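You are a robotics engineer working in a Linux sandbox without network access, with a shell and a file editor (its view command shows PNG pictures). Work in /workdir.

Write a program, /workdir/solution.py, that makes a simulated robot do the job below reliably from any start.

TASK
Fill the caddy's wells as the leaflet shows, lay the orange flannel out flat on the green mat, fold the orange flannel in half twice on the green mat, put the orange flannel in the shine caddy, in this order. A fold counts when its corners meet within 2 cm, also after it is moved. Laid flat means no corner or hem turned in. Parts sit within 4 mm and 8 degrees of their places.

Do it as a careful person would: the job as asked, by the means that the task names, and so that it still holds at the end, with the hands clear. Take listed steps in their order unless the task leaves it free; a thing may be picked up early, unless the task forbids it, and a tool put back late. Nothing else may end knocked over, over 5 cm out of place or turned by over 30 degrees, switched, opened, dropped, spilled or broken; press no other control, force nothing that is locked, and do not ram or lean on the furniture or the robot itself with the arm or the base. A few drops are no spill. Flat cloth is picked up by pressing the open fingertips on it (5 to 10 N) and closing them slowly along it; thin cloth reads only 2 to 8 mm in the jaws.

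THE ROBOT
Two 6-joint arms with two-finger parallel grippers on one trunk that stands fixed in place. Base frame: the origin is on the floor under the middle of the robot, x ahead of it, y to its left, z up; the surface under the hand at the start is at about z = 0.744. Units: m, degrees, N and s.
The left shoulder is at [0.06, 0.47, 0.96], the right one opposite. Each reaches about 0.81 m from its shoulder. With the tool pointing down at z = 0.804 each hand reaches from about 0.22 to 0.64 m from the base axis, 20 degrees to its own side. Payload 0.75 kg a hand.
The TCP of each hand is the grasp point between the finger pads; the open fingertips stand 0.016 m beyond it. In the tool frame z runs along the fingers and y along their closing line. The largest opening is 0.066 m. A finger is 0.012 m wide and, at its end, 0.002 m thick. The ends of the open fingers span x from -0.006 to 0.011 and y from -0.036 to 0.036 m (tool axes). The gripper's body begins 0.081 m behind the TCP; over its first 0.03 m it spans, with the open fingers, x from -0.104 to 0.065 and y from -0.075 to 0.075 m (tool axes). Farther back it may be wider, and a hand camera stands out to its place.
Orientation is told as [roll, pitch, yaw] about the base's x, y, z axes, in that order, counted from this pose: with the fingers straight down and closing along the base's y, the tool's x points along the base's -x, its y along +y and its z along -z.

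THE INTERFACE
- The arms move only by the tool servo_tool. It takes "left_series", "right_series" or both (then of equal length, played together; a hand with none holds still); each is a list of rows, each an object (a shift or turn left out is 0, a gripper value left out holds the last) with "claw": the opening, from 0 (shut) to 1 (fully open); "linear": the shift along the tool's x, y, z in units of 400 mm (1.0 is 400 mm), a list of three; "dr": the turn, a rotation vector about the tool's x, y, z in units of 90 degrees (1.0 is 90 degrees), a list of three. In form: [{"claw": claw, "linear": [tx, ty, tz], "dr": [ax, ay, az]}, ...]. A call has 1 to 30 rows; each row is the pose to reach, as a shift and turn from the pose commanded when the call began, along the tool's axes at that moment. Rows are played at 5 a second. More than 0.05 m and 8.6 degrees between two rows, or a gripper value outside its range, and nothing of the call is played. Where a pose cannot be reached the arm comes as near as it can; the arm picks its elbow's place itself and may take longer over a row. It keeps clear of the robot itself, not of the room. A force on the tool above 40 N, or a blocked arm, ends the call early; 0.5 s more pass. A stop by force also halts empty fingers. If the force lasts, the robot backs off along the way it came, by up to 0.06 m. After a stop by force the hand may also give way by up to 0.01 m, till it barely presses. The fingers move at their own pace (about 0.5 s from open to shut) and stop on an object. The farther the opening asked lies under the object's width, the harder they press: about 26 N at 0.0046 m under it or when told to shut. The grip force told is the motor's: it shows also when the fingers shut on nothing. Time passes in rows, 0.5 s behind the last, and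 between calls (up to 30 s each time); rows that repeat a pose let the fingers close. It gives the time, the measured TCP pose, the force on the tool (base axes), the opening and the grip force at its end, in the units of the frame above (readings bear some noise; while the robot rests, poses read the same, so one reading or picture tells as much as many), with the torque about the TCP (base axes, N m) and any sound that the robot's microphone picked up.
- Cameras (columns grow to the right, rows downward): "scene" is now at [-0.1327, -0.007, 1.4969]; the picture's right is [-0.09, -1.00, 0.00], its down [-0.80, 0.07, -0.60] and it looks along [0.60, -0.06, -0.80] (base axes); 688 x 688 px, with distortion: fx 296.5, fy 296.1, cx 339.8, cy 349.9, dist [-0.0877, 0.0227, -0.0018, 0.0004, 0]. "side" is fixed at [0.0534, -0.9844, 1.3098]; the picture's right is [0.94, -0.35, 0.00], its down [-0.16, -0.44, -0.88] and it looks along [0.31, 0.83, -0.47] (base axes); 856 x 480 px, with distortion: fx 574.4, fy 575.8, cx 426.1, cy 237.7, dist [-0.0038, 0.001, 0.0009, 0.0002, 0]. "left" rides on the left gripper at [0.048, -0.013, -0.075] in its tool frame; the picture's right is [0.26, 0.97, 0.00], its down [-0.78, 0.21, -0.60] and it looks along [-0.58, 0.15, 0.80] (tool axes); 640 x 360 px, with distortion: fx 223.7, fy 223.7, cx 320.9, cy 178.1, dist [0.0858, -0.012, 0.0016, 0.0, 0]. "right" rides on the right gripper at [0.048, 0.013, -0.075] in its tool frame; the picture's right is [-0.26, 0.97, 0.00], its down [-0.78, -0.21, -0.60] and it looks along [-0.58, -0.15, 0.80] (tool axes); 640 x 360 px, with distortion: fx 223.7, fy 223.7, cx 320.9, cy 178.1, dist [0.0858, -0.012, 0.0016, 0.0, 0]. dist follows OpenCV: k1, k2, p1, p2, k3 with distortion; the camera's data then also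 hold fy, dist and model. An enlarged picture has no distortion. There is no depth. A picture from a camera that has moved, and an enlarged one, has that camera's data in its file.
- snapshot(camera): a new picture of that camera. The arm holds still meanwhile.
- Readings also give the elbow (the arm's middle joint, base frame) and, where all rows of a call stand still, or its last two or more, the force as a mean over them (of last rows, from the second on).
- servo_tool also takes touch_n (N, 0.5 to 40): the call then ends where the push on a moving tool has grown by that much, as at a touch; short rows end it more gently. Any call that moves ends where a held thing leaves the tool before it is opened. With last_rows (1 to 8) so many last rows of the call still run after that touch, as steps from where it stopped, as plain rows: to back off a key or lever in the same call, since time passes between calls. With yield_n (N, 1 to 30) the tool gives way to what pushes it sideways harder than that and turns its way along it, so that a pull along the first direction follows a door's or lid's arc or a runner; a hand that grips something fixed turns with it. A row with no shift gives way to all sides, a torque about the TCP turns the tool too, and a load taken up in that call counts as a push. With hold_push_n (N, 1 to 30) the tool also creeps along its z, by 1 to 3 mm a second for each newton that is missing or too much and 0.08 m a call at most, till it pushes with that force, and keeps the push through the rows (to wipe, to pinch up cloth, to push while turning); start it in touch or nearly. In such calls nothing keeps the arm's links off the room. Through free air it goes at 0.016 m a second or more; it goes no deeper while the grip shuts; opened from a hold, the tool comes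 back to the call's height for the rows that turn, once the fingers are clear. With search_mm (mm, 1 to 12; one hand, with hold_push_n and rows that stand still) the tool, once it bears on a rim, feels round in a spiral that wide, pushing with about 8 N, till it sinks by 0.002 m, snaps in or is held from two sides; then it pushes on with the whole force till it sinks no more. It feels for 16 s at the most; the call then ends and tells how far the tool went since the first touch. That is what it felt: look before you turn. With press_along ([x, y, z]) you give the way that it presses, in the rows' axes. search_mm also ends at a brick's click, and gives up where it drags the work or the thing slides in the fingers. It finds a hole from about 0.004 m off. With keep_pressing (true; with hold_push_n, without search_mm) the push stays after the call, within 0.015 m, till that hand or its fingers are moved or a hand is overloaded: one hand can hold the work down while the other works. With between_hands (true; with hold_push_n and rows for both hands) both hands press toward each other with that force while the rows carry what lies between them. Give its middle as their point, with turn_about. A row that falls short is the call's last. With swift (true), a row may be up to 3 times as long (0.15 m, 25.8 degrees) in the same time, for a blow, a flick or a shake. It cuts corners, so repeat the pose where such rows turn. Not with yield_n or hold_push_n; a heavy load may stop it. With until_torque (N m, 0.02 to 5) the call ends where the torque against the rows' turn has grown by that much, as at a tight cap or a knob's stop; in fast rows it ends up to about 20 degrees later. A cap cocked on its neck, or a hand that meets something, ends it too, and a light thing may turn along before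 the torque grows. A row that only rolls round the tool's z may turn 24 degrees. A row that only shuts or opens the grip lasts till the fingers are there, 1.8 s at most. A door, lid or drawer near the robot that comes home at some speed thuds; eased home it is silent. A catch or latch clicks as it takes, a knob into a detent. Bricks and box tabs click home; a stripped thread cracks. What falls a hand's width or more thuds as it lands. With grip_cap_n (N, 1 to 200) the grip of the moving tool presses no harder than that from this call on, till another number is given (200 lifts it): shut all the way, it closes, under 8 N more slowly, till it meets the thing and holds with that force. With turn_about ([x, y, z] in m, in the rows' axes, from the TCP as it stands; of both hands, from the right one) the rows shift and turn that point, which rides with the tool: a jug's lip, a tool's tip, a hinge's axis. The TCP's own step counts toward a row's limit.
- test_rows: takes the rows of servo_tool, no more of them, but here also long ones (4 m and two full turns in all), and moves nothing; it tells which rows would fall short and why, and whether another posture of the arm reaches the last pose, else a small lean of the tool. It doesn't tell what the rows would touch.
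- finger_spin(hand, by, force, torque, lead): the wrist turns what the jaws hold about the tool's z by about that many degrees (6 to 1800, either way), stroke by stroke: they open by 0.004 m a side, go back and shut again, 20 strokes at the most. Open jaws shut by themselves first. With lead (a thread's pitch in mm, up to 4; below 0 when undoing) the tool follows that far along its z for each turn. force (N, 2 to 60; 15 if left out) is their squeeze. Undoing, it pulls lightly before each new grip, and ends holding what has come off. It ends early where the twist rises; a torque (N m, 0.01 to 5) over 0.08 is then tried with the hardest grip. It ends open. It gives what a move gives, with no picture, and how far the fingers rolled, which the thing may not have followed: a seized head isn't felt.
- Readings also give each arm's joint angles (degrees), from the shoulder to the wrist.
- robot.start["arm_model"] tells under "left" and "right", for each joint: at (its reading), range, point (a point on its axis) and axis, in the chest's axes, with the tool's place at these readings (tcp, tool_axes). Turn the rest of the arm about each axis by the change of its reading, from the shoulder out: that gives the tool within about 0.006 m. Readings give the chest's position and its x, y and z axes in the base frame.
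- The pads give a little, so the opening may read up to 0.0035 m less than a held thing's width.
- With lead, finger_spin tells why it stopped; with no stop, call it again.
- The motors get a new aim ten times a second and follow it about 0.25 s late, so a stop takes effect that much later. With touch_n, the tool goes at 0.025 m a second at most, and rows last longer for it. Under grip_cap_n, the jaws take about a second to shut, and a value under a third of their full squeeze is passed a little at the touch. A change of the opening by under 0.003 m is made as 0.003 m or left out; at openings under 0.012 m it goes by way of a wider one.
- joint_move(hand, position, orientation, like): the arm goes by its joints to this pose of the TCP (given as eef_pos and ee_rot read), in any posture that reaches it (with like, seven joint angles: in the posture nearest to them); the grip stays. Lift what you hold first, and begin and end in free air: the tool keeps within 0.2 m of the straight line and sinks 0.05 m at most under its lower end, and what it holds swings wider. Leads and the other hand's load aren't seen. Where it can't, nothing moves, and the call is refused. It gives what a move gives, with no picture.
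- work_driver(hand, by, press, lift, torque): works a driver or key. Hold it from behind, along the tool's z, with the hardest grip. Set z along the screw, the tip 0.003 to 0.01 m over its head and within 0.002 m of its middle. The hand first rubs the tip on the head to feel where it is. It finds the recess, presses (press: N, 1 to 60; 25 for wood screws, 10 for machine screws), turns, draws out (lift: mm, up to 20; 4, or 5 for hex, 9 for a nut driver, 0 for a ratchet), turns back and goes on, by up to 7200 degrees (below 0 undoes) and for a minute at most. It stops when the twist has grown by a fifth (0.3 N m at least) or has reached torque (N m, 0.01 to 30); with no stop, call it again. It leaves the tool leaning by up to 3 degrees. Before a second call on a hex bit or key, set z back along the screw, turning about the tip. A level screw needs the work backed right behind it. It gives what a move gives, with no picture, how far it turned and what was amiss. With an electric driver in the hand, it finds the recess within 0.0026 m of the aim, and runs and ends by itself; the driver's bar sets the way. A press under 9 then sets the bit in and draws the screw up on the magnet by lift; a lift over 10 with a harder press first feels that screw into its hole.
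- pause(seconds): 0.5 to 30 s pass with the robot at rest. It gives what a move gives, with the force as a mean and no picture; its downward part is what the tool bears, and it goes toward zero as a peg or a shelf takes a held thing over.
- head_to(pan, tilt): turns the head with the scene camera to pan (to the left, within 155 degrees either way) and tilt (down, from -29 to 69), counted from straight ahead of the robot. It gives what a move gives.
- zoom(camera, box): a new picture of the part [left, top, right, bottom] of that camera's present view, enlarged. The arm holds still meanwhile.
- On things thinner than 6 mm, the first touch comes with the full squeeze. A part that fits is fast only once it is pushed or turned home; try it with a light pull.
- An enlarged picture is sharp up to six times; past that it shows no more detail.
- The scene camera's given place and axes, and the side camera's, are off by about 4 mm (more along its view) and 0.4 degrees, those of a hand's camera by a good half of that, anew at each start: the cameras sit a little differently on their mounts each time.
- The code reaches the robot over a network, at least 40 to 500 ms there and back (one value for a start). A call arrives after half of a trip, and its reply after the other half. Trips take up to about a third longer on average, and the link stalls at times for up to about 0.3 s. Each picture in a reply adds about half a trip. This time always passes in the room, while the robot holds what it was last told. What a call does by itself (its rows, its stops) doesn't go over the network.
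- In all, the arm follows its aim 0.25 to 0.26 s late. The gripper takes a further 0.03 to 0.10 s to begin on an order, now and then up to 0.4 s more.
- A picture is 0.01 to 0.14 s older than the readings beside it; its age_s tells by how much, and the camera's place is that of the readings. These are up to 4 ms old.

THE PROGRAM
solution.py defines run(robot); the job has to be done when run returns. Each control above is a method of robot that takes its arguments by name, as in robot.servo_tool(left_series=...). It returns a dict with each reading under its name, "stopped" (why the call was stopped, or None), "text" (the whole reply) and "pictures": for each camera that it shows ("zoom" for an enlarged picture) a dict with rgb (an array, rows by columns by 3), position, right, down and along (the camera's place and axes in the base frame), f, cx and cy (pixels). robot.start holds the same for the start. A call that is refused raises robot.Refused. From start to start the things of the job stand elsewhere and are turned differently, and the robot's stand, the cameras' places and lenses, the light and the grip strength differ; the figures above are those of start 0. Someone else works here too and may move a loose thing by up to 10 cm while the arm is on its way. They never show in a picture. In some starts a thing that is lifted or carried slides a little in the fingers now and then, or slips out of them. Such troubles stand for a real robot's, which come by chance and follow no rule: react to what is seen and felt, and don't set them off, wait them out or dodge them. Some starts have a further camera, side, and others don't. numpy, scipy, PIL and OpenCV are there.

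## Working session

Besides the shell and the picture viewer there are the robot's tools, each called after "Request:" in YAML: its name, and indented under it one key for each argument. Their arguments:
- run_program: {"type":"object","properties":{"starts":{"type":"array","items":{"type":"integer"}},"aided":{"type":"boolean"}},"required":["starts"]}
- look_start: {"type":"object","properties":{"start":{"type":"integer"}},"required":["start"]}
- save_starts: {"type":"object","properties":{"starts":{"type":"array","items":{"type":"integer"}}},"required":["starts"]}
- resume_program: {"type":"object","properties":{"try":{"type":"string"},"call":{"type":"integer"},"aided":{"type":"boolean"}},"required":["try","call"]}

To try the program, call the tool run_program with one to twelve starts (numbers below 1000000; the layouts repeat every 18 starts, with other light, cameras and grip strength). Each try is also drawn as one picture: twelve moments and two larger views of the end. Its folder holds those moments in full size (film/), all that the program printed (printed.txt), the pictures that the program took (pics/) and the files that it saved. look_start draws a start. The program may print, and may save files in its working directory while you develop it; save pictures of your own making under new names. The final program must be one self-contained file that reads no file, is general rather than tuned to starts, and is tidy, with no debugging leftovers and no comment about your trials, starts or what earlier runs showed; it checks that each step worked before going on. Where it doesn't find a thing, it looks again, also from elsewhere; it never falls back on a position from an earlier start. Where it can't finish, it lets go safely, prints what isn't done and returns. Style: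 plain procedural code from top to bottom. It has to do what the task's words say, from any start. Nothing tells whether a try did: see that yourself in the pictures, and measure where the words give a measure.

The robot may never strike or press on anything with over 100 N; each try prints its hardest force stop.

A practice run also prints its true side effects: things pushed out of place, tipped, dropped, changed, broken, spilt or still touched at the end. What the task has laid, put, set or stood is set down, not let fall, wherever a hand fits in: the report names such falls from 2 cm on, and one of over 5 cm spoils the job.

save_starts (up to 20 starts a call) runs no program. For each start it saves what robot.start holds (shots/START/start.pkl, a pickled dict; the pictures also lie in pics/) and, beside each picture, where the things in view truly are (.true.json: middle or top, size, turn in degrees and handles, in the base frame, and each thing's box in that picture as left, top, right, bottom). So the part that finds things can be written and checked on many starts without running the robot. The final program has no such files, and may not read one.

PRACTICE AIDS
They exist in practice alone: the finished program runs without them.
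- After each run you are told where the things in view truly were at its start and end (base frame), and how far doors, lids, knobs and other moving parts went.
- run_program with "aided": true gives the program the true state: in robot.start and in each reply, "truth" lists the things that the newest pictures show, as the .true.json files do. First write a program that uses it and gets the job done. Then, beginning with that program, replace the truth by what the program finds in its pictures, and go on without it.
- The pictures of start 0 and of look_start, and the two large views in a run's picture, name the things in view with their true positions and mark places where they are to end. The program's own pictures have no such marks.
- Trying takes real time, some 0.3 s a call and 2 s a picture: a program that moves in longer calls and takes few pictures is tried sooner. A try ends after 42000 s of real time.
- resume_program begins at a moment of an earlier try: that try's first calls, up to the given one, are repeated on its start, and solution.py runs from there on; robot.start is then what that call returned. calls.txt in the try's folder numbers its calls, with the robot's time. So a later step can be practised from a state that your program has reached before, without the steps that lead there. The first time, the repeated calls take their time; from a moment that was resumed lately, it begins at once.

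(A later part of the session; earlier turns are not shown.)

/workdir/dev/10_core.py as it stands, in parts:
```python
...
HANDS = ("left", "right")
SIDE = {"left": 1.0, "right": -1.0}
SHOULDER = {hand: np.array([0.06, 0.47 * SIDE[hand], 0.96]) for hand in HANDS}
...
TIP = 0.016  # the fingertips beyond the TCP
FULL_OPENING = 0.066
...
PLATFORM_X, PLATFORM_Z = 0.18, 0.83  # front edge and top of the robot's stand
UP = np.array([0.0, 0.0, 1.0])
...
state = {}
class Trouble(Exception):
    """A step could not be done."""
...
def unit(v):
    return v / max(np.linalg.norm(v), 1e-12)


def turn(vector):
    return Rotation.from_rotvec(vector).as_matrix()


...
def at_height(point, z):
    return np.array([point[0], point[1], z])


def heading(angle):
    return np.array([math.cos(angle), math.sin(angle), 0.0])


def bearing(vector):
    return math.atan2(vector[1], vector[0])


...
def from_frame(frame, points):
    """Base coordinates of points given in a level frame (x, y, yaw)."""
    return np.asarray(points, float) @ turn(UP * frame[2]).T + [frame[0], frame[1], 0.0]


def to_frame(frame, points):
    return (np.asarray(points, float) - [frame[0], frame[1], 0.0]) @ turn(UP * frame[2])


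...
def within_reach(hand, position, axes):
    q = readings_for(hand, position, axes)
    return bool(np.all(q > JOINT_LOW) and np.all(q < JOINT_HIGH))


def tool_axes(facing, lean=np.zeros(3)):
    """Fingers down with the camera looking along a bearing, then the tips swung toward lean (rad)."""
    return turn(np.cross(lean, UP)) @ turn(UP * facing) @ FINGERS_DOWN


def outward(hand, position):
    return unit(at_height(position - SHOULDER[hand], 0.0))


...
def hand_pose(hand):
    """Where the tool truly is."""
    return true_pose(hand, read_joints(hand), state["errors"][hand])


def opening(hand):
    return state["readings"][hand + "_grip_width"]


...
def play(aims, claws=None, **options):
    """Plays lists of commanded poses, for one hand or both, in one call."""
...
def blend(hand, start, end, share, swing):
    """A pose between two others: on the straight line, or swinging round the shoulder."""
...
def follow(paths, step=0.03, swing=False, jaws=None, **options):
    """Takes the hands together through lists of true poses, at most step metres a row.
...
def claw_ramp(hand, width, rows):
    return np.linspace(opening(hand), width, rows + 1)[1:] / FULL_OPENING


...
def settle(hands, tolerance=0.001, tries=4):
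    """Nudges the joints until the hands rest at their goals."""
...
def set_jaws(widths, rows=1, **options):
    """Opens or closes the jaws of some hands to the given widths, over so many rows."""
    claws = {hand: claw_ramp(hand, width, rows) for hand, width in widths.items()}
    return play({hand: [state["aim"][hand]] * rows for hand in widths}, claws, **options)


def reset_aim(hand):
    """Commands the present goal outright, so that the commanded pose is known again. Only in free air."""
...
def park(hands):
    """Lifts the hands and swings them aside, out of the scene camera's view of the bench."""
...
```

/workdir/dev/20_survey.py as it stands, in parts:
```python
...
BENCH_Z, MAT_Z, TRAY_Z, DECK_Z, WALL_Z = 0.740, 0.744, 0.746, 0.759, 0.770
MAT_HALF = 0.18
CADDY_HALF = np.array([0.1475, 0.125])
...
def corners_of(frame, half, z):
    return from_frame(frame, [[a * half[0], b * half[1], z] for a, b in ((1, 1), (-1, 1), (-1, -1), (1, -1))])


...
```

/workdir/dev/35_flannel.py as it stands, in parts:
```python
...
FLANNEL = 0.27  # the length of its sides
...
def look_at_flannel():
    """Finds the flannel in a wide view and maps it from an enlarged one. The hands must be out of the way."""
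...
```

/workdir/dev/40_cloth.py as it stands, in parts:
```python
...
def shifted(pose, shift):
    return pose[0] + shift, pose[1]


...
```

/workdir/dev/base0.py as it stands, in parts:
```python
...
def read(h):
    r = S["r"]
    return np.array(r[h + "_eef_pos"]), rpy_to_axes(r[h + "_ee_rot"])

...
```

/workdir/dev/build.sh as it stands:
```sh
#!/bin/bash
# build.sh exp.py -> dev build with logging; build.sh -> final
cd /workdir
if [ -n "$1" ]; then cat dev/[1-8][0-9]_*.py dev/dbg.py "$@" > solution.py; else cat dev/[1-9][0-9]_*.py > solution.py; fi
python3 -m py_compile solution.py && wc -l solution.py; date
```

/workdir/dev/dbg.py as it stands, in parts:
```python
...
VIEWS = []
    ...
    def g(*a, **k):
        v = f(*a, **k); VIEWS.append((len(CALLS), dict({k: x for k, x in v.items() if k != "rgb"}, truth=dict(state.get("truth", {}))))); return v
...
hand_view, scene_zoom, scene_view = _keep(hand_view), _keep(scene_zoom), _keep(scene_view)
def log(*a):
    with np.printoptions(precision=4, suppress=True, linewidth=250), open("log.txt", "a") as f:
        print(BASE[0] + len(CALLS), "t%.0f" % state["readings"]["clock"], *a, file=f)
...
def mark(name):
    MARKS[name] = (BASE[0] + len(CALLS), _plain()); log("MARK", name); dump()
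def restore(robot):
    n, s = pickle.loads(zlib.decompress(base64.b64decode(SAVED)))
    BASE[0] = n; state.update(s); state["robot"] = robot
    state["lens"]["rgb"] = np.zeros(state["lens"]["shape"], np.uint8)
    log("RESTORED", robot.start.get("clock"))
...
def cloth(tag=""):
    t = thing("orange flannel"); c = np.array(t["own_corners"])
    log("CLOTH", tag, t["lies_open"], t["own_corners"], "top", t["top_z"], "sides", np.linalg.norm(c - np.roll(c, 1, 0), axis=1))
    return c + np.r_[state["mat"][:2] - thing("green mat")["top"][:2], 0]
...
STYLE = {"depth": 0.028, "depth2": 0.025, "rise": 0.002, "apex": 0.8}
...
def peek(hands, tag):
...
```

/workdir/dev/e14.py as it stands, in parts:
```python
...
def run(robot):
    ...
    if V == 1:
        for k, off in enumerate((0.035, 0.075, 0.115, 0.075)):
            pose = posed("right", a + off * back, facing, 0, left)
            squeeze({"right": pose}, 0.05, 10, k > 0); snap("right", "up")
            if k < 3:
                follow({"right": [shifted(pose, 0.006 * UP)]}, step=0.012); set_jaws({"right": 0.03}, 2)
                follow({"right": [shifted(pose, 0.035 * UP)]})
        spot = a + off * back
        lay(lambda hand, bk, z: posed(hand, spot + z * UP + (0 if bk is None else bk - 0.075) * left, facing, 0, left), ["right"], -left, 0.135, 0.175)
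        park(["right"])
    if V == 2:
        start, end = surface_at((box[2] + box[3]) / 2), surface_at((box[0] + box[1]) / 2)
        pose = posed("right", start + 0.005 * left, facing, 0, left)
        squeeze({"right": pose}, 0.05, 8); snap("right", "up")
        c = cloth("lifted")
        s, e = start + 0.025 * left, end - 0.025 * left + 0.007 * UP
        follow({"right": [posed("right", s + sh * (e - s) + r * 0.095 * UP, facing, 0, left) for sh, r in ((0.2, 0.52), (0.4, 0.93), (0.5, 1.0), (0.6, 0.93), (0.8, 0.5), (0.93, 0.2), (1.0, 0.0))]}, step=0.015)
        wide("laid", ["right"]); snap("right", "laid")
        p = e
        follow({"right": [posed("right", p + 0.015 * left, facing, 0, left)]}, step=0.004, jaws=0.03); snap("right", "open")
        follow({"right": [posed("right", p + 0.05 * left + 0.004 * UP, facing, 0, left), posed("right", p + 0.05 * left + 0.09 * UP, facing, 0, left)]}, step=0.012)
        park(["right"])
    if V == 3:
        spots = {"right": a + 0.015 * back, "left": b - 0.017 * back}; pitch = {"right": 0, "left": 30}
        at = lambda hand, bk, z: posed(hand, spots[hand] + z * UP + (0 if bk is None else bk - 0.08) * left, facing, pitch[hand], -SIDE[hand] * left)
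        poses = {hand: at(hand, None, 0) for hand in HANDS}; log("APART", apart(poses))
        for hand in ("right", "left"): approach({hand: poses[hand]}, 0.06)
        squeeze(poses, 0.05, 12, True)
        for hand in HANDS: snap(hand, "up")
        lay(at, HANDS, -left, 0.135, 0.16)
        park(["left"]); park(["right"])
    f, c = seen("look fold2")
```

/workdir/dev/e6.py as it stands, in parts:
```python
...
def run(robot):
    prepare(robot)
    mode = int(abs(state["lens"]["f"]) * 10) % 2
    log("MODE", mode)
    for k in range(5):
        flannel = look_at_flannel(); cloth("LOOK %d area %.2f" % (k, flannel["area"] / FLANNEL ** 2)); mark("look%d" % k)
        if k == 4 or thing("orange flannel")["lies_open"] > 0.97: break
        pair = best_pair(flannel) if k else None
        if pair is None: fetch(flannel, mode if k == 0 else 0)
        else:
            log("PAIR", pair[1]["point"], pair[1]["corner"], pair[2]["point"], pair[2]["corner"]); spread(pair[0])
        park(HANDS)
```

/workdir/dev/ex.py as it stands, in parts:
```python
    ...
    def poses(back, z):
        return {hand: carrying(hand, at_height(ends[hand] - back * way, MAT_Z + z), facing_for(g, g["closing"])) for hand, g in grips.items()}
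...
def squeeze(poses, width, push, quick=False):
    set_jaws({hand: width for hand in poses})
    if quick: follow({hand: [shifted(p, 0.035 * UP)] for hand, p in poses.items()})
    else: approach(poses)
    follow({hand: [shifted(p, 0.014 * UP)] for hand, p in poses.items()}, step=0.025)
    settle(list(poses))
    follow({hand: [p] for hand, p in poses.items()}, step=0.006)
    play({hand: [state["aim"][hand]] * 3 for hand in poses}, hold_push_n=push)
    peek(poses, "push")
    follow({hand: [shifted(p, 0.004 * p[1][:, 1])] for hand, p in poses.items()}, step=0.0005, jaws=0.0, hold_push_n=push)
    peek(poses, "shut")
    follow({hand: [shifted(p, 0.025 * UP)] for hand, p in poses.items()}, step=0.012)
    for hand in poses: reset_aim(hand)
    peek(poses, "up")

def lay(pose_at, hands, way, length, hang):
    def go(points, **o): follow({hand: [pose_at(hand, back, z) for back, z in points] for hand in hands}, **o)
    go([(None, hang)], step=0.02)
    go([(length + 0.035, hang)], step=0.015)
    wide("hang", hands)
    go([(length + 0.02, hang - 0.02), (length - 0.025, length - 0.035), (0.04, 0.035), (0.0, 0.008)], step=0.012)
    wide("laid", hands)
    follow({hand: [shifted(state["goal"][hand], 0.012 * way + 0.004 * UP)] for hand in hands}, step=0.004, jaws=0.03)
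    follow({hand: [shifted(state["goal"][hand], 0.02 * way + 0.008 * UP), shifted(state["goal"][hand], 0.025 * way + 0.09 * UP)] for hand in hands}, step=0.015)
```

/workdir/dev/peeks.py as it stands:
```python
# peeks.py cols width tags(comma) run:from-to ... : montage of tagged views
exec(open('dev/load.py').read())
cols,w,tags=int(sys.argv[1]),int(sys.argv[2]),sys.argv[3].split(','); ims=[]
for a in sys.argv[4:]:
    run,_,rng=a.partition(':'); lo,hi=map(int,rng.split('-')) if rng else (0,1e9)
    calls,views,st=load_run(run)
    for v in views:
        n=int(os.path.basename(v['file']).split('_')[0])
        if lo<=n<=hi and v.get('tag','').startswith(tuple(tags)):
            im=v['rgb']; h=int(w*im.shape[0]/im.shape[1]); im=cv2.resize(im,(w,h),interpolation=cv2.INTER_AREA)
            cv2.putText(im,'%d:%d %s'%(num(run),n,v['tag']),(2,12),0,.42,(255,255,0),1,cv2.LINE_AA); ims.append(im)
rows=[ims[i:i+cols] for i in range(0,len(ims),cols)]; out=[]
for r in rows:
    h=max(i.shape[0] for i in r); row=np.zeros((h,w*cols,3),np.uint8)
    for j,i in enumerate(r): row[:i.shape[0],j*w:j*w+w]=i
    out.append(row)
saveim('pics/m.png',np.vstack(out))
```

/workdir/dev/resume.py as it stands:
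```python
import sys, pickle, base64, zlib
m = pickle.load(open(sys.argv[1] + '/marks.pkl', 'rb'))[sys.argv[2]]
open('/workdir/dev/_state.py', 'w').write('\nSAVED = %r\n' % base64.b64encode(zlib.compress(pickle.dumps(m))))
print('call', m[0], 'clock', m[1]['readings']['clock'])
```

```bash
cd /workdir && R=$(ls -d runs/* | tail -3); python3 dev/peeks.py 4 400 "look hang,look laid,look fold" $R; for r in $R; do cut -c1-220 $r/log.txt | grep -v -E "MARK|push |shut |CLOTH look area|RESTORED" | sed -E 's/ top 0.*//'; done
```

```text
81 t144 PAIRS [  7.   8. 265. 266. 274. 274.]
81 t144 VARIANT 1
93 t164    up right [ 0.4125 -0.06    0.7663] miss [-1.2 -2.5 -2.7] lean 0 Fz -3.9 w 0.0065 18.6
109 t198    up right [ 0.3731 -0.0582  0.7666] miss [-0.7 -2.8 -2.4] lean 0 Fz -4.4 w 0.0036 4.3
123 t216    up right [ 0.333  -0.0578  0.7657] miss [-0.8 -4.7 -3.3] lean 0 Fz -6.0 w 0.0041 5.3
136 t232    up right [ 0.3728 -0.0572  0.767 ] miss [-1.  -1.9 -2. ] lean 0 Fz -5.1 w 0.0063 19.7
140 t238 CLOTH hang 0.09 [[0.318, 0.04, 0.803], [0.334, 0.024, 0.81], [0.343, 0.003, 0.818], [0.319, 0.038, 0.826]]
142 t243 CLOTH laid 0.23 [[0.309, -0.017, 0.75], [0.324, -0.032, 0.745], [0.36, -0.066, 0.745], [0.319, -0.033, 0.756]]
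147 t252 CLOTH look fold2 area 0.284 sides [148. 147. 149. 132.] gaps [14.  4.  2.  3.] 0.28 [[0.308, -0.016, 0.748], [0.323, -0.031, 0.745], [0.36, -0.067, 0.745], [0.317, -0.033, 0.751]]
147 t252 PAIRS [ 9. 19. 21. 52. 55. 73.]
81 t144 PAIRS [  7.   8. 265. 266. 274. 274.]
81 t144 VARIANT 2
90 t161    up right [ 0.3698 -0.1892  0.7679] miss [-2.4 -0.8 -1.1] lean 0 Fz -4.6 w 0.0026 33.0
91 t161 CLOTH lifted 0.47 [[0.318, 0.056, 0.752], [0.327, -0.218, 0.749], [0.314, -0.216, 0.766], [0.318, 0.048, 0.755]]
93 t167 CLOTH laid 0.22 [[0.319, 0.057, 0.751], [0.362, 0.013, 0.756], [0.36, 0.05, 0.79], [0.319, 0.053, 0.754]]
100 t179 CLOTH look fold2 area 0.279 sides [147. 132. 147. 138.] gaps [1. 2. 4. 1.] 0.27 [[0.322, 0.094, 0.749], [0.378, 0.056, 0.77], [0.324, 0.125, 0.741], [0.323, 0.089, 0.754]]
100 t179 PAIRS [ 7. 32. 38. 66. 71. 92.]
81 t144 PAIRS [  7.   8. 265. 266. 274. 274.]
81 t144 VARIANT 3
81 t144 APART False
91 t166 STOPPED servo_tool stopped in row 7 (right hand): the held thing left the tool; the commanded pose is now the measured one
94 t169    up left [ 0.3259 -0.0489  0.7672] miss [ 0.5  3.4 -1.8] lean 30 Fz -5.3 w 0.0066 0.2
94 t169    up right [ 0.4309 -0.0632  0.7643] miss [-2.7 -4.5 -4.7] lean 0 Fz -4.6 w 0.0058 0.1
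99 t174 CLOTH hang 0.23 [[0.319, 0.072, 0.753], [0.368, -0.156, 0.751], [0.286, 0.021, 0.79], [0.292, 0.061, 0.806]]
101 t180 CLOTH laid 0.29 [[0.327, 0.061, 0.754], [0.367, -0.165, 0.751], [0.31, -0.041, 0.747], [0.268, -0.048, 0.748]]
107 t196 CLOTH look fold2 area 0.338 sides [210.  93. 168. 164.] gaps [ 6.  0. 24. 39.] 0.31 [[0.326, 0.062, 0.753], [0.366, -0.164, 0.751], [0.309, -0.052, 0.747], [0.264, -0.053, 0.745]]
107 t196 PAIRS [ 45. 115. 126. 131. 151. 230.]
```

View /workdir/pics/m.png

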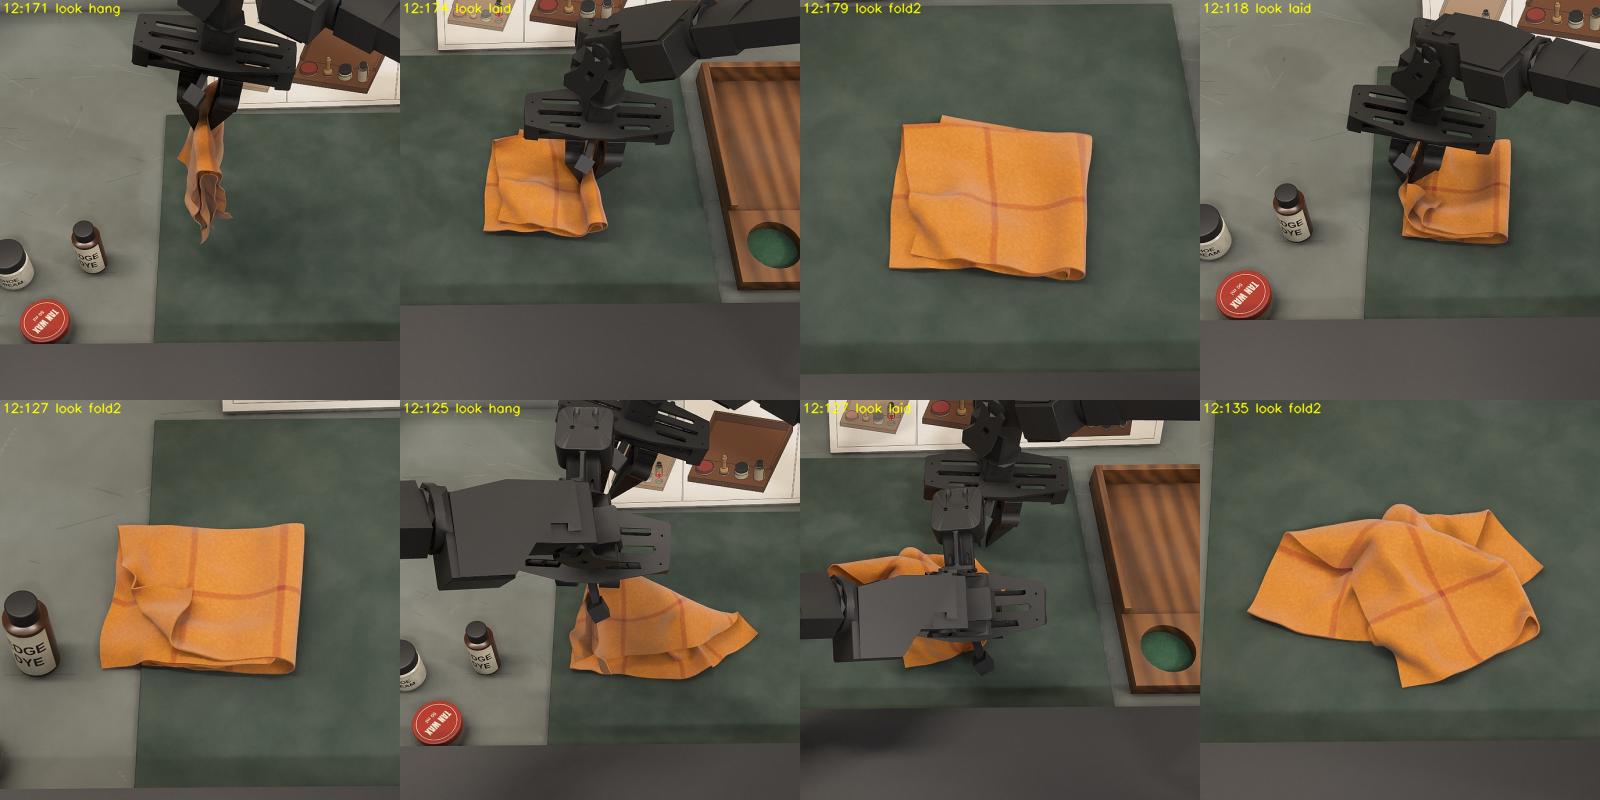

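```bash
cd /workdir && python3 - <<'EOF'
s=open('dev/ex.py').read()
s=s.replace('''    follow({hand: [shifted(p, 0.004 * p[1][:, 1])] for hand, p in poses.items()}, step=0.0005, jaws=0.0, hold_push_n=push)
    peek(poses, "shut")
    follow({hand: [shifted(p, 0.025 * UP)]''','''    for k in range(5):
        rows = max(2, round(max(opening(h) for h in poses) / 0.005))
        if not play({h: [state["aim"][h]] * rows for h in poses}, {h: claw_ramp(h, 0.0, rows) for h in poses}, hold_push_n=push)["stopped"]: break
    peek(poses, "shut")
    set_jaws({h: 0.0 for h in poses})
    follow({hand: [shifted(p, 0.025 * UP)]''')
s=s.replace("go([(length + 0.035, hang)], step=0.015)","go([(length + 0.07, hang)], step=0.015)").replace("go([(length + 0.02, hang - 0.02), (length - 0.025, length - 0.035), (0.04, 0.035), (0.0, 0.008)], step=0.012)","go([(length - 0.02, length - 0.02), (0.045, 0.05), (0.0, 0.008)], step=0.012)")
open('dev/ex.py','w').write(s)
s=open('dev/e14.py').read()
s=s.replace("squeeze(poses, 0.05, 12, True)","squeeze(poses, W, PUSH, True)").replace("lay(at, HANDS, -left, 0.135, 0.16)","lay(at, HANDS, -left, 0.125, 0.15)").replace("bk - 0.08) * left","bk - 0.075) * left")
open('dev/e14.py','w').write(s)
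EOF
echo "V = 3; W = 0.042; PUSH = 12" > dev/_v.py; dev/build.sh dev/_state.py dev/_v.py dev/ex.py dev/e14.py
```

```text
1427 solution.py
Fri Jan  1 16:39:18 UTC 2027
```

Request:
resume_program:
  try: "015_start12"
  call: 79
  aided: true

```text
start 12: the program ran to its end; ended at 203 s after 31 calls; force stops 0; side effects: none; picture: runs/021_start12/film.png
truly, at the start (base frame, m): wax tin middle [0.24, 0.217, 0.753], turned 143.0 degrees; dauber middle [0.265, 0.424, 0.779], turned 169.0 degrees; cream jar middle [0.317, 0.267, 0.764], turned -90.0 degrees; edge dye bottle middle [0.333, 0.174, 0.777], turned -100.0 degrees; orange flannel middle [0.496, 0.279, 0.756], its own corners [[0.525, 0.268, 0.741], [0.498, 0.177, 0.741], [0.547, 0.194, 0.744], [0.43, 0.31, 0.741]], 29% lying open; green mat top [0.395, -0.085, 0.744], turned -90.0 degrees; caddy top [0.425, -0.41, 0.746], turned -90.0 degrees; steel shank middle [0.33, 0.523, 0.76], turned 0.0 degrees; heel dowel middle [0.423, 0.525, 0.769], turned 0.0 degrees; heel dowel middle [0.468, 0.525, 0.769], turned 0.0 degrees; cork filler middle [0.397, 0.586, 0.76], turned 0.0 degrees; rubber top piece middle [0.294, 0.585, 0.762], turned 0.0 degrees
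truly, at the end (base frame, m): wax tin middle [0.24, 0.217, 0.753], turned 143.0 degrees; dauber middle [0.265, 0.424, 0.779], turned 169.0 degrees; cream jar middle [0.317, 0.267, 0.764], turned -90.0 degrees; edge dye bottle middle [0.332, 0.173, 0.777], turned -100.0 degrees; orange flannel middle [0.384, -0.071, 0.75], its own corners [[0.358, 0.024, 0.745], [0.388, 0.025, 0.745], [0.333, -0.023, 0.745], [0.322, -0.011, 0.759]], 30% lying open; green mat top [0.395, -0.085, 0.744], turned -90.0 degrees; caddy top [0.425, -0.41, 0.746], turned -90.0 degrees; rubber top piece middle [0.294, 0.585, 0.762], turned 0.0 degrees; dark heel lift middle [0.294, 0.673, 0.761], turned 0.0 degrees; cork filler middle [0.397, 0.586, 0.76], turned 0.0 degrees; dark heel lift middle [0.394, 0.673, 0.761], turned 0.0 degrees; steel shank middle [0.33, 0.523, 0.76], turned 0.0 degrees; parts board middle [0.395, 0.665, 0.756], turned -90.0 degrees; heel dowel middle [0.423, 0.525, 0.769], turned 0.0 degrees; leather sole middle [0.395, 0.773, 0.768], turned 0.0 degrees; heel dowel middle [0.468, 0.525, 0.769], turned 0.0 degrees
```

```bash
cd /workdir && echo "V = 3; W = 0.042; PUSH = 5" > dev/_v.py; dev/build.sh dev/_state.py dev/_v.py dev/ex.py dev/e14.py
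```

```text
1427 solution.py
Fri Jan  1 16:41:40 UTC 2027
```

Request:
resume_program:
  try: "015_start12"
  call: 79
  aided: true

```text
start 12: the program ran to its end; ended at 211 s after 31 calls; force stops 0; side effects: none; picture: runs/022_start12/film.png
truly, at the start (base frame, m): wax tin middle [0.24, 0.217, 0.753], turned 143.0 degrees; dauber middle [0.265, 0.424, 0.779], turned 169.0 degrees; cream jar middle [0.317, 0.267, 0.764], turned -90.0 degrees; edge dye bottle middle [0.333, 0.174, 0.777], turned -100.0 degrees; orange flannel middle [0.496, 0.279, 0.756], its own corners [[0.525, 0.268, 0.741], [0.498, 0.177, 0.741], [0.547, 0.194, 0.744], [0.43, 0.31, 0.741]], 29% lying open; green mat top [0.395, -0.085, 0.744], turned -90.0 degrees; caddy top [0.425, -0.41, 0.746], turned -90.0 degrees; steel shank middle [0.33, 0.523, 0.76], turned 0.0 degrees; heel dowel middle [0.423, 0.525, 0.769], turned 0.0 degrees; heel dowel middle [0.468, 0.525, 0.769], turned 0.0 degrees; cork filler middle [0.397, 0.586, 0.76], turned 0.0 degrees; rubber top piece middle [0.294, 0.585, 0.762], turned 0.0 degrees
truly, at the end (base frame, m): wax tin middle [0.24, 0.217, 0.753], turned 143.0 degrees; dauber middle [0.265, 0.424, 0.779], turned 169.0 degrees; cream jar middle [0.317, 0.267, 0.764], turned -90.0 degrees; edge dye bottle middle [0.332, 0.173, 0.777], turned -100.0 degrees; orange flannel middle [0.409, -0.063, 0.756], its own corners [[0.398, 0.024, 0.748], [0.428, 0.011, 0.745], [0.42, 0.0, 0.745], [0.399, 0.015, 0.749]], 25% lying open; green mat top [0.395, -0.085, 0.744], turned -90.0 degrees; caddy top [0.425, -0.41, 0.746], turned -90.0 degrees; rubber top piece middle [0.294, 0.585, 0.762], turned 0.0 degrees; dark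 heel lift middle [0.294, 0.673, 0.761], turned 0.0 degrees; dark heel lift middle [0.394, 0.673, 0.761], turned 0.0 degrees; cork filler middle [0.397, 0.586, 0.76], turned 0.0 degrees; steel shank middle [0.33, 0.523, 0.76], turned 0.0 degrees; parts board middle [0.395, 0.665, 0.756], turned -90.0 degrees; heel dowel middle [0.423, 0.525, 0.769], turned 0.0 degrees; leather sole middle [0.395, 0.773, 0.768], turned 0.0 degrees; heel dowel middle [0.468, 0.525, 0.769], turned 0.0 degrees
```

```bash
cd /workdir && R=$(ls -d runs/* | tail -2); python3 dev/peeks.py 5 320 "s ,look hang,look laid,look fold" $R; for r in $R; do cut -c1-220 $r/log.txt | grep -v -E "MARK|CLOTH look area|RESTORED" | sed -E 's/ top 0.*//'; done
```

```text
81 t144 PAIRS [  7.   8. 265. 266. 274. 274.]
81 t144 VARIANT 3
81 t144 APART False
92 t165    push left [ 0.3319 -0.0628  0.7503] miss [ 6.1 -9.8  6.1] lean 30 Fz 11.5 w 0.0423 0.6
92 t165    push right [ 0.437  -0.0558  0.7478] miss [3.  2.6 3.9] lean 0 Fz 13.1 w 0.0418 0.6
93 t171    shut left [ 0.3435 -0.0728  0.7493] miss [ 17.5 -19.2   5. ] lean 30 Fz 16.7 w 0.0019 33.3
93 t171    shut right [ 0.4397 -0.0502  0.7476] miss [5.5 7.9 3.6] lean 0 Fz 13.1 w 0.0026 32.6
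97 t175    up left [ 0.3275 -0.0488  0.7674] miss [ 2.   3.5 -1.6] lean 30 Fz -5.5 w 0.0019 32.8
97 t175    up right [ 0.4346 -0.0543  0.7715] miss [0.7 4.1 2.5] lean 0 Fz -4.7 w 0.0024 32.6
102 t181 CLOTH hang 0.11 [[0.355, 0.041, 0.745], [0.377, 0.021, 0.745], [0.321, 0.027, 0.776], [0.33, 0.073, 0.774]]
104 t187 CLOTH laid 0.28 [[0.358, 0.023, 0.745], [0.389, 0.024, 0.745], [0.333, -0.024, 0.745], [0.323, -0.011, 0.761]]
110 t202 CLOTH look fold2 area 0.323 sides [140. 139. 181. 166.] gaps [ 6. 10. 22.  2.] 0.3 [[0.358, 0.024, 0.745], [0.388, 0.025, 0.745], [0.333, -0.023, 0.745], [0.322, -0.011, 0.759]]
110 t202 PAIRS [21. 30. 52. 53. 73. 76.]
81 t144 PAIRS [  7.   8. 265. 266. 274. 274.]
81 t144 VARIANT 3
81 t144 APART False
92 t165    push left [ 0.3297 -0.0595  0.7503] miss [ 4.  -6.5  6.2] lean 30 Fz 8.4 w 0.0423 0.3
92 t165    push right [ 0.4354 -0.0578  0.7478] miss [1.6 0.7 3.8] lean 0 Fz 8.0 w 0.0423 0.2
93 t179    shut left [ 0.3351 -0.065   0.7494] miss [  9.3 -11.8   5.2] lean 30 Fz 8.3 w 0.0 21.0
93 t179    shut right [ 0.4362 -0.0545  0.7477] miss [2.2 3.8 3.8] lean 0 Fz 8.5 w 0.0026 32.8
97 t183    up left [ 0.3265 -0.0495  0.7671] miss [ 0.9  2.9 -2. ] lean 30 Fz -5.1 w 0.0 20.9
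97 t183    up right [ 0.4358 -0.0559  0.7722] miss [1.9 2.5 3.2] lean 0 Fz -3.8 w 0.0024 33.0
102 t188 CLOTH hang 0.13 [[0.418, 0.049, 0.745], [0.437, 0.022, 0.747], [0.434, 0.025, 0.75], [0.407, 0.063, 0.745]]
104 t194 CLOTH laid 0.23 [[0.403, 0.02, 0.749], [0.429, 0.011, 0.745], [0.42, -0.001, 0.745], [0.403, 0.011, 0.75]]
110 t210 CLOTH look fold2 area 0.246 sides [146. 122. 146. 141.] gaps [ 4. 21.  6. 16.] 0.25 [[0.398, 0.024, 0.748], [0.428, 0.011, 0.745], [0.42, 0.0, 0.745], [0.399, 0.015, 0.749]]
110 t210 PAIRS [ 9. 14. 26. 30. 33. 33.]
```

View /workdir/pics/m.png

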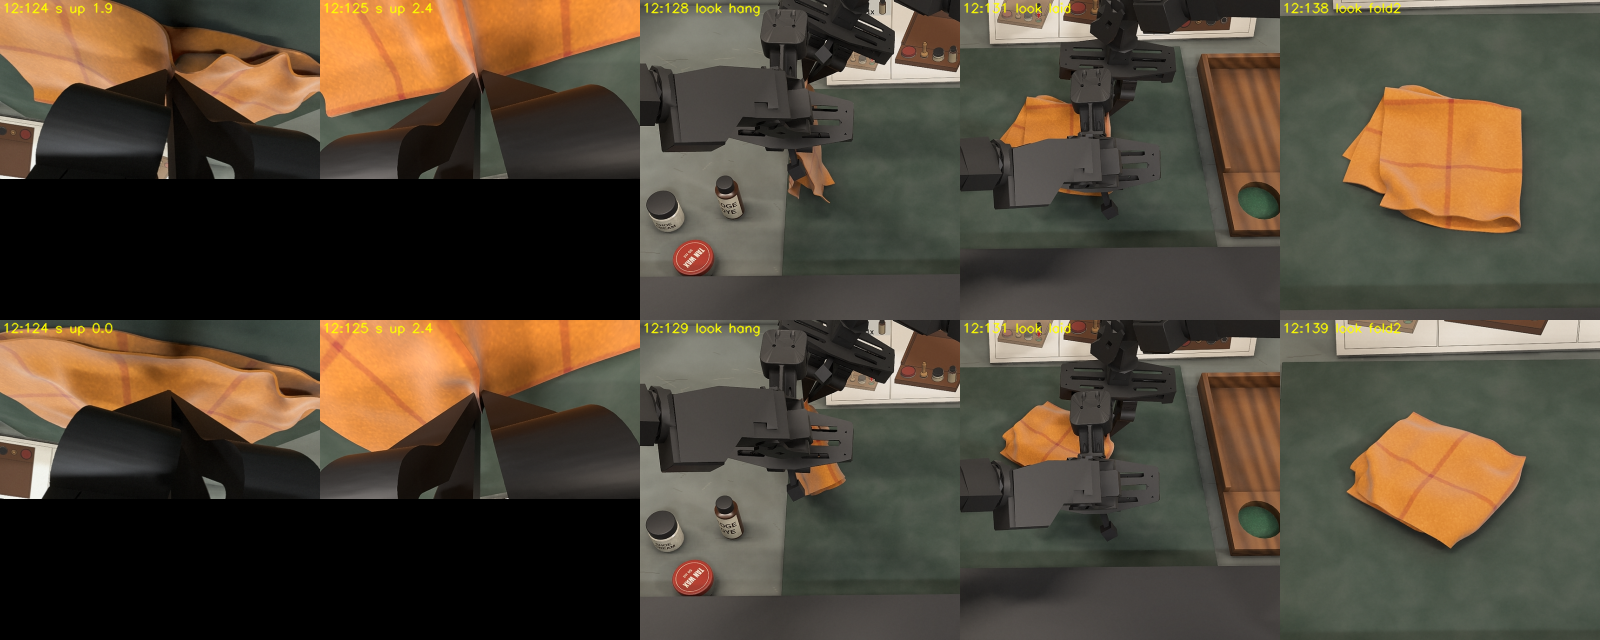

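```bash
cd /workdir
cp dev/40_cloth.py dev/old_cloth.py && rm dev/40_cloth.py && cat > dev/25_hands.py <<'EOF'


# ---------------------------------------------------------------- placing the fingertips

FINGERTIP = np.array([0.003, 0.0, TIP])  # midway between the ends of the fingers, in tool axes
# Points that enclose the gripper's body, the housing on its front and the camera on its back, in tool axes.
HAND_HULL = np.array([[x, y, z] for x in (-0.035, 0.035) for y in (-0.075, 0.075) for z in (-0.075, -0.15)]
                     + [[x, y, z] for x, z in ((-0.104, -0.081), (-0.13, -0.11), (-0.11, -0.15), (0.068, -0.06))
                        for y in (-0.028, 0.028)])


def tips_at(point, axes):
    return point - axes @ FINGERTIP, axes


def tips_of(hand):
    position, axes = hand_pose(hand)
    return position + axes @ FINGERTIP


def shifted(pose, shift):
    return pose[0] + shift, pose[1]


def level(vector):
    return unit(at_height(vector, 0.0))


def other(hand):
    return HANDS[hand == "left"]


def surface_at(point):
    if np.all(np.abs(to_frame(state["caddy"], point)[:2]) < CADDY_HALF):
        return at_height(point, TRAY_Z)
    return at_height(point, MAT_Z if np.all(np.abs(to_frame(state["mat"], point)[:2]) < MAT_HALF + 0.01) else BENCH_Z)


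def is_free(hand, position, axes):
    """Whether a pose is within reach, with a little to spare, and clear of the robot's stand and the leaflet."""
    hull = position + HAND_HULL @ axes.T
    beyond = to_frame(state["mat"], hull)[:, 0] - MAT_HALF - 0.5 * (hull[:, 2] - BENCH_Z)
    return bool(not np.any((hull[:, 0] < PLATFORM_X + 0.005) & (hull[:, 2] < PLATFORM_Z + 0.005))
                and not np.any((beyond > 0) & (hull[:, 2] < 1.03) & (hull[:, 1] < state["mat"][1] + 0.13))
                and within_reach(hand, position + 0.012 * outward(hand, position) - 0.01 * UP, axes))


def leaning(hand, point, facing, toward, leans, pitch=0.0):
    """The first free pose with the fingertips at a point, among those that lean toward a direction by these degrees."""
    for lean in leans:
        pose = tips_at(point, tool_axes(facing, np.radians(lean * toward + pitch * heading(facing))))
        if is_free(hand, *pose):
            return pose
    return None


def carrying(hand, point, facing, pitch=0.0, toward=None):
    """A free pose with the fingertips at a point, or as near it as there is one, leaning no more than it must."""
    home = at_height(SHOULDER[hand] + 0.35 * heading(-0.7 * SIDE[hand]), max(point[2], 0.9))
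    for share in np.linspace(0, 1, 41):
        place = point + share * (home - point)
        pose = (leaning(hand, place, facing, outward(hand, place) if toward is None else toward, range(0, 75, 2), pitch)
                or leaning(hand, place, facing, -heading(0), range(3, 31, 3), pitch))
        if pose is not None:
            return pose
    raise Trouble("a place is out of reach")


def apart(poses):
    """Whether the two hands are clear of each other in these poses."""
    hulls = [poses[hand][0] + HAND_HULL @ poses[hand][1].T for hand in HANDS]
    return any((hulls[0] @ heading(angle)).min() > (hulls[1] @ heading(angle)).max() for angle in np.arange(0, 3.2, 0.2))


def go(poses, shift=np.zeros(3), **options):
    return follow({hand: [shifted(pose, shift)] for hand, pose in poses.items()}, **options)


def goals(hands):
    return {hand: state["goal"][hand] for hand in hands}


def approach(poses, height=0.07):
    """Brings hands from where they are to a height over their poses, keeping well above the bench."""
    paths = {}
    for hand, pose in poses.items():
        above = shifted(pose, height * UP)
        on_way = blend(hand, state["goal"][hand], above, 0.6, True)
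        paths[hand] = [(at_height(on_way[0], max(on_way[0][2], 0.93)), on_way[1]), above]
    follow(paths, step=0.045, swing=True)
EOF
cat > dev/40_cloth.py <<'EOF'


# ---------------------------------------------------------------- handling cloth

PINCH_WIDTH = 0.045
LAYER = 0.0018  # what each layer of a pinched ridge reads in the jaws


def pressing(hand, point, facing):
    """A free pose with both fingertips on the surface at a point, or None."""
    return leaning(hand, surface_at(point), facing, heading(facing), sorted(range(-44, 45, 2), key=abs))


def layers(hand):
    return opening(hand) / LAYER


def slide_jaws(hands, width, **options):
    """Brings the jaws slowly to a width. The rows sway a little, so that they keep their pace."""
    for _ in range(4):
        rows = 2 * math.ceil(max(abs(opening(hand) - width) for hand in hands) / 0.011 + 1e-6)
        aims = {hand: [shifted(state["aim"][hand], 0.0005 * (row % 2) * state["aim"][hand][1][:, 0])
                       for row in range(1, rows + 1)] for hand in hands}
        if not play(aims, {hand: claw_ramp(hand, width, rows) for hand in hands}, **options)["stopped"]:
            break


def push_down(hands, push):
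    """The options of a call in which the hands press straight down."""
    return {"hold_push_n": push, "press_along": unit(-sum(state["goal"][hand][1][2] for hand in hands)).tolist()}


def rise(poses, height):
    """Lifts the hands off the surface that they pressed on."""
    go(poses, height * UP, step=0.012)
    for hand in poses:
        reset_aim(hand)


def pinch(poses, push=5.0, width=PINCH_WIDTH, height=0.03):
    """From above their poses, presses the open fingertips on the cloth, closes them along it and lifts a little."""
    go(poses, 0.02 * UP, step=0.02, jaws=width)
    settle(poses, 0.0015, 2)
    go(poses, step=0.007)
    play({hand: [state["aim"][hand]] * 3 for hand in poses}, **push_down(poses, push))
    peek(poses, "push")
    slide_jaws(poses, 0.0, **push_down(poses, push))
    set_jaws({hand: 0.0 for hand in poses})
    peek(poses, "shut")
    rise(poses, height)
    peek(poses, "up")


def unpinch(poses, width=PINCH_WIDTH):
    """Puts pinched ridges down and smooths them out by opening the jaws along the cloth."""
    go(poses, step=0.008)
    slide_jaws(poses, min(width + 0.008, FULL_OPENING), **push_down(poses, 5.0))
    rise(poses, 0.04)


def lay_down(pose_at, hands, length):
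    """Lowers cloth that hangs this long from the hands, so that it trails behind them.

    pose_at gives a hand's pose from how far it is short of its last place and how high over the mat."""
    def through(points, step):
        follow({hand: [pose_at(hand, *point) for point in points] for hand in hands}, step=step)

    through([(length + 0.06, length + 0.025)], 0.02)
    peek(hands, "hang")
    through([(length - 0.02, length - 0.02), (0.045, 0.05), (0.0, 0.007)], 0.014)
    peek(hands, "laid")


def let_go(ways):
    """Opens the jaws and strokes the held ridges flat, each hand moving off in its direction."""
    poses = goals(ways)
    follow({hand: [shifted(poses[hand], 0.012 * way + 0.004 * UP)] for hand, way in ways.items()}, step=0.004, jaws=0.03)
    set_jaws({hand: 0.03 for hand in ways})
    follow({hand: [shifted(poses[hand], 0.03 * way + 0.012 * UP), shifted(poses[hand], 0.035 * way + 0.09 * UP)]
            for hand, way in ways.items()}, step=0.018)
EOF
cat > dev/60_fold.py <<'EOF'


# ---------------------------------------------------------------- folding

def on_mat(x, y, low, high):
    """The point nearest to x and y from which cloth, stretching from low to high along the mat's axes, lies on it."""
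    local = np.clip(to_frame(state["mat"], [x, y, MAT_Z])[:2], 0.012 - MAT_HALF - np.array(low),
                    MAT_HALF - 0.012 - np.array(high))
    return from_frame(state["mat"], np.r_[local, MAT_Z])


def far_hand():
    """The hand that takes the far end of the second fold."""
    return "left" if state["mat"][1] > -0.01 else "right"


def first_fold(flannel):
    """Lifts the flat flannel by both ends of its middle line and lays it down doubled, the fold toward the robot."""
    box = flannel["box"]
    ends = {"left": (box[0] + box[1]) / 2, "right": (box[2] + box[3]) / 2}
    across = level(ends["left"] - ends["right"])
    spots = {hand: ends[hand] - 0.028 * SIDE[hand] * across for hand in HANDS}
    poses = {hand: pressing(hand, spots[hand], bearing(SIDE[hand] * across)) for hand in HANDS}
    approach(poses)
    pinch(poses)
    half = np.linalg.norm(spots["left"] - spots["right"]) / 2
    ahead, across = heading(state["mat"][2]), heading(state["mat"][2] + math.pi / 2)
    end = on_mat(0.31, 0.03 * SIDE[far_hand()], (0, -FLANNEL / 2), (FLANNEL / 2, FLANNEL / 2))
    go(goals(HANDS), 0.12 * UP, step=0.02)
    lay_down(lambda hand, short, height: carrying(hand, end + (short + 0.015) * ahead + SIDE[hand] * half * across
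                                                  + height * UP, bearing(SIDE[hand] * across)), HANDS, 0.125)
    let_go({hand: -ahead for hand in HANDS})


def second_fold(flannel):
    """Raises a ridge of both layers across the doubled flannel, lifts it by both ends and lays it down sideways."""
    box, far = flannel["box"], far_hand()
    near = other(far)
    closed, hems = surface_at((box[1] + box[2]) / 2), surface_at((box[0] + box[3]) / 2)
    ahead, span = unit(hems - closed), np.linalg.norm(hems - closed)
    for number, reach in enumerate(STYLE["walk"]):
        poses = {far: pressing(far, closed + reach * span * ahead, bearing(ahead))}
        if number == 0:
            approach(poses)
        else:
            go({far: shifted(last, 0.006 * UP)}, step=0.012)
            slide_jaws([far], PINCH_WIDTH)
            go({far: shifted(last, 0.025 * UP)})
        pinch(poses, STYLE["push"], height=0.035 if number + 1 < len(STYLE["walk"]) else 0.015)
        last = poses[far]
    way = SIDE[near] * np.cross(UP, ahead)
    clamp = {near: carrying(near, closed + 0.02 * ahead + 0.005 * UP, bearing(ahead), 32, -way)}
    set_jaws({near: 0.04})
    approach({near: shifted(clamp[near], -0.04 * ahead)}, 0.05)
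    go(clamp, 0.015 * UP - 0.01 * ahead, step=0.015)
    settle([near], 0.0015, 2)
    go(clamp, step=0.008)
    peek([near], "push")
    slide_jaws([near], 0.0)
    set_jaws({near: 0.0})
    peek([near], "up")
    gap = STYLE["walk"][-1] * span - 0.02
    ahead, way = heading(state["mat"][2]), SIDE[near] * heading(state["mat"][2] + math.pi / 2)
    end = on_mat(closed[0], 0.01 * SIDE[far], (0, -0.14 * (near == "left")), (span, 0.14 * (near == "right")))

    def pose_at(hand, short, height):
        return carrying(hand, end + (0.02 + gap * (hand == far)) * ahead - (short + 0.015) * way + height * UP,
                        bearing(ahead), 32 * (hand == near), way * (1 if hand == far else -1))

    follow({hand: [shifted(state["goal"][hand], (0.13 if hand == far else 0.14) * UP)] for hand in HANDS}, step=0.02)
    lay_down(pose_at, HANDS, 0.125)
    let_go({hand: way for hand in HANDS})
    go(goals([near]), -0.05 * ahead + 0.05 * way + 0.03 * UP)
    park([near])


def stow(flannel):
    """Pinches all layers of the folded flannel, carries it level and sets it down in the caddy's tray."""
    box = flannel["box"]
    ends = {"left": (box[0] + box[1]) / 2, "right": (box[2] + box[3]) / 2}
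    closed, hems = ends[other(far_hand())], ends[far_hand()]
    spot = closed + STYLE["stow"] * unit(hems - closed)
    facing = bearing(ends["left"] - ends["right"])
    poses = {"right": pressing("right", spot, facing)}
    approach(poses)
    pinch(poses, 8.0)
    offset = turn(UP * (state["caddy"][2] + math.pi / 2 - facing)) @ (spot - box.mean(0))
    target = tips_at(from_frame(state["caddy"], [0.04, 0.0, TRAY_Z]) + offset, tool_axes(state["caddy"][2] + math.pi / 2))
    follow({"right": [shifted(poses["right"], 0.13 * UP), shifted(target, 0.13 * UP)]}, step=0.02)
    peek(["right"], "hang")
    unpinch({"right": target})
    go(goals(["right"]), 0.1 * UP)
EOF
python3 - <<'EOF'
s=open('/workdir/dev/dbg.py').read()
s=s[:s.index('STYLE = ')]+'''STYLE = {"walk": (0.32, 0.87), "push": 6, "stow": 0.045}
PEEK = set()
def pairs(c): return np.round(1000 * np.sort([np.linalg.norm(a - b) for i, a in enumerate(c) for b in c[:i]]))
def seen(tag):
    f = look_at_flannel(); VIEWS[-1][1]["tag"] = tag
    c = cloth("%s area %.3f sides %s gaps %s" % (tag, f["area"] / FLANNEL ** 2, np.round(f["sides"] * 1000), np.round(f["gaps"] * 1000))); mark(tag)
    log("PAIRS", pairs(c))
    return f, c
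def peek(hands, tag):
    for hand in hands:
        if tag in ("push", "shut", "up", "laid", "opened", "swept"):
            r = state["readings"]; g = state["goal"][hand]
            log("  ", tag, hand, tips_of(hand), "miss", np.round((hand_pose(hand)[0] - g[0]) * 1000, 1), "lean %.0f" % math.degrees(math.acos(min(-g[1][2, 2], 1))), "Fz", r[hand + "_wrist_force"][2], "w", r[hand + "_grip_width"], r[hand + "_finger_force"])
        if tag in PEEK and tag not in ("hang", "laid"): hand_view(hand, (140, 30, 500, 270)); VIEWS[-1][1]["tag"] = "s " + tag + " " + hand
    if tag in PEEK and tag in ("hang", "laid"):
        m = np.mean([tips_of(h) for h in hands], 0); m[2] = (m[2] + MAT_Z) / 2
        scene_zoom(corners_of([m[0], m[1], 0], (0.2, 0.2), m[2])); VIEWS[-1][1]["tag"] = "look " + tag; cloth(tag)
'''
open('/workdir/dev/dbg.py','w').write(s)
EOF
cat > dev/e15.py <<'EOF'

@guarded
def run(robot):
    restore(robot)
    f, c = seen("look")
    first_fold(f); park(HANDS)
    f, c = seen("look fold1")
    PEEK.update(["up", "hang"])
    second_fold(f); park(HANDS)
    f, c = seen("look fold2")
    stow(f); park(["right"])
    scene_zoom(corners_of(state["caddy"], CADDY_HALF + 0.02, DECK_Z)); VIEWS[-1][1]["tag"] = "look end"
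    log("PAIRS", pairs(cloth("end")))
EOF
python3 dev/resume.py runs/009_start12 look2; dev/build.sh dev/_state.py dev/e15.py
```

```text
call 49 clock 99.7
1272 solution.py
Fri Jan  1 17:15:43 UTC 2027
```

Request:
resume_program:
  try: "009_start12"
  call: 49
  aided: true

```text
start 12: the program ran to its end; ended at 278 s after 86 calls; force stops 0; side effects: none; picture: runs/023_start12/film.png
truly, at the start (base frame, m): wax tin middle [0.24, 0.217, 0.753], turned 143.0 degrees; dauber middle [0.265, 0.424, 0.779], turned 169.0 degrees; cream jar middle [0.317, 0.267, 0.764], turned -90.0 degrees; edge dye bottle middle [0.333, 0.174, 0.777], turned -100.0 degrees; orange flannel middle [0.496, 0.279, 0.756], its own corners [[0.525, 0.268, 0.741], [0.498, 0.177, 0.741], [0.547, 0.194, 0.744], [0.43, 0.31, 0.741]], 29% lying open; green mat top [0.395, -0.085, 0.744], turned -90.0 degrees; caddy top [0.425, -0.41, 0.746], turned -90.0 degrees; steel shank middle [0.33, 0.523, 0.76], turned 0.0 degrees; heel dowel middle [0.423, 0.525, 0.769], turned 0.0 degrees; heel dowel middle [0.468, 0.525, 0.769], turned 0.0 degrees; cork filler middle [0.397, 0.586, 0.76], turned 0.0 degrees; rubber top piece middle [0.294, 0.585, 0.762], turned 0.0 degrees
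truly, at the end (base frame, m): wax tin middle [0.24, 0.217, 0.753], turned 143.0 degrees; dauber middle [0.265, 0.424, 0.779], turned 169.0 degrees; cream jar middle [0.317, 0.267, 0.764], turned -90.0 degrees; edge dye bottle middle [0.332, 0.173, 0.777], turned -100.0 degrees; orange flannel middle [0.407, -0.321, 0.765], its own corners [[0.474, -0.261, 0.772], [0.385, -0.462, 0.747], [0.46, -0.276, 0.741], [0.439, -0.246, 0.745]], 29% lying open; green mat top [0.395, -0.085, 0.744], turned -90.0 degrees; caddy top [0.425, -0.41, 0.746], turned -90.0 degrees; rubber top piece middle [0.294, 0.585, 0.762], turned 0.0 degrees; dark heel lift middle [0.294, 0.673, 0.761], turned 0.0 degrees; dark heel lift middle [0.394, 0.673, 0.761], turned 0.0 degrees; cork filler middle [0.397, 0.586, 0.76], turned 0.0 degrees; steel shank middle [0.33, 0.523, 0.76], turned 0.0 degrees; parts board middle [0.395, 0.665, 0.756], turned -90.0 degrees; heel dowel middle [0.423, 0.525, 0.769], turned 0.0 degrees; leather sole middle [0.395, 0.773, 0.768], turned 0.0 degrees; heel dowel middle [0.468, 0.525, 0.769], turned 0.0 degrees
```

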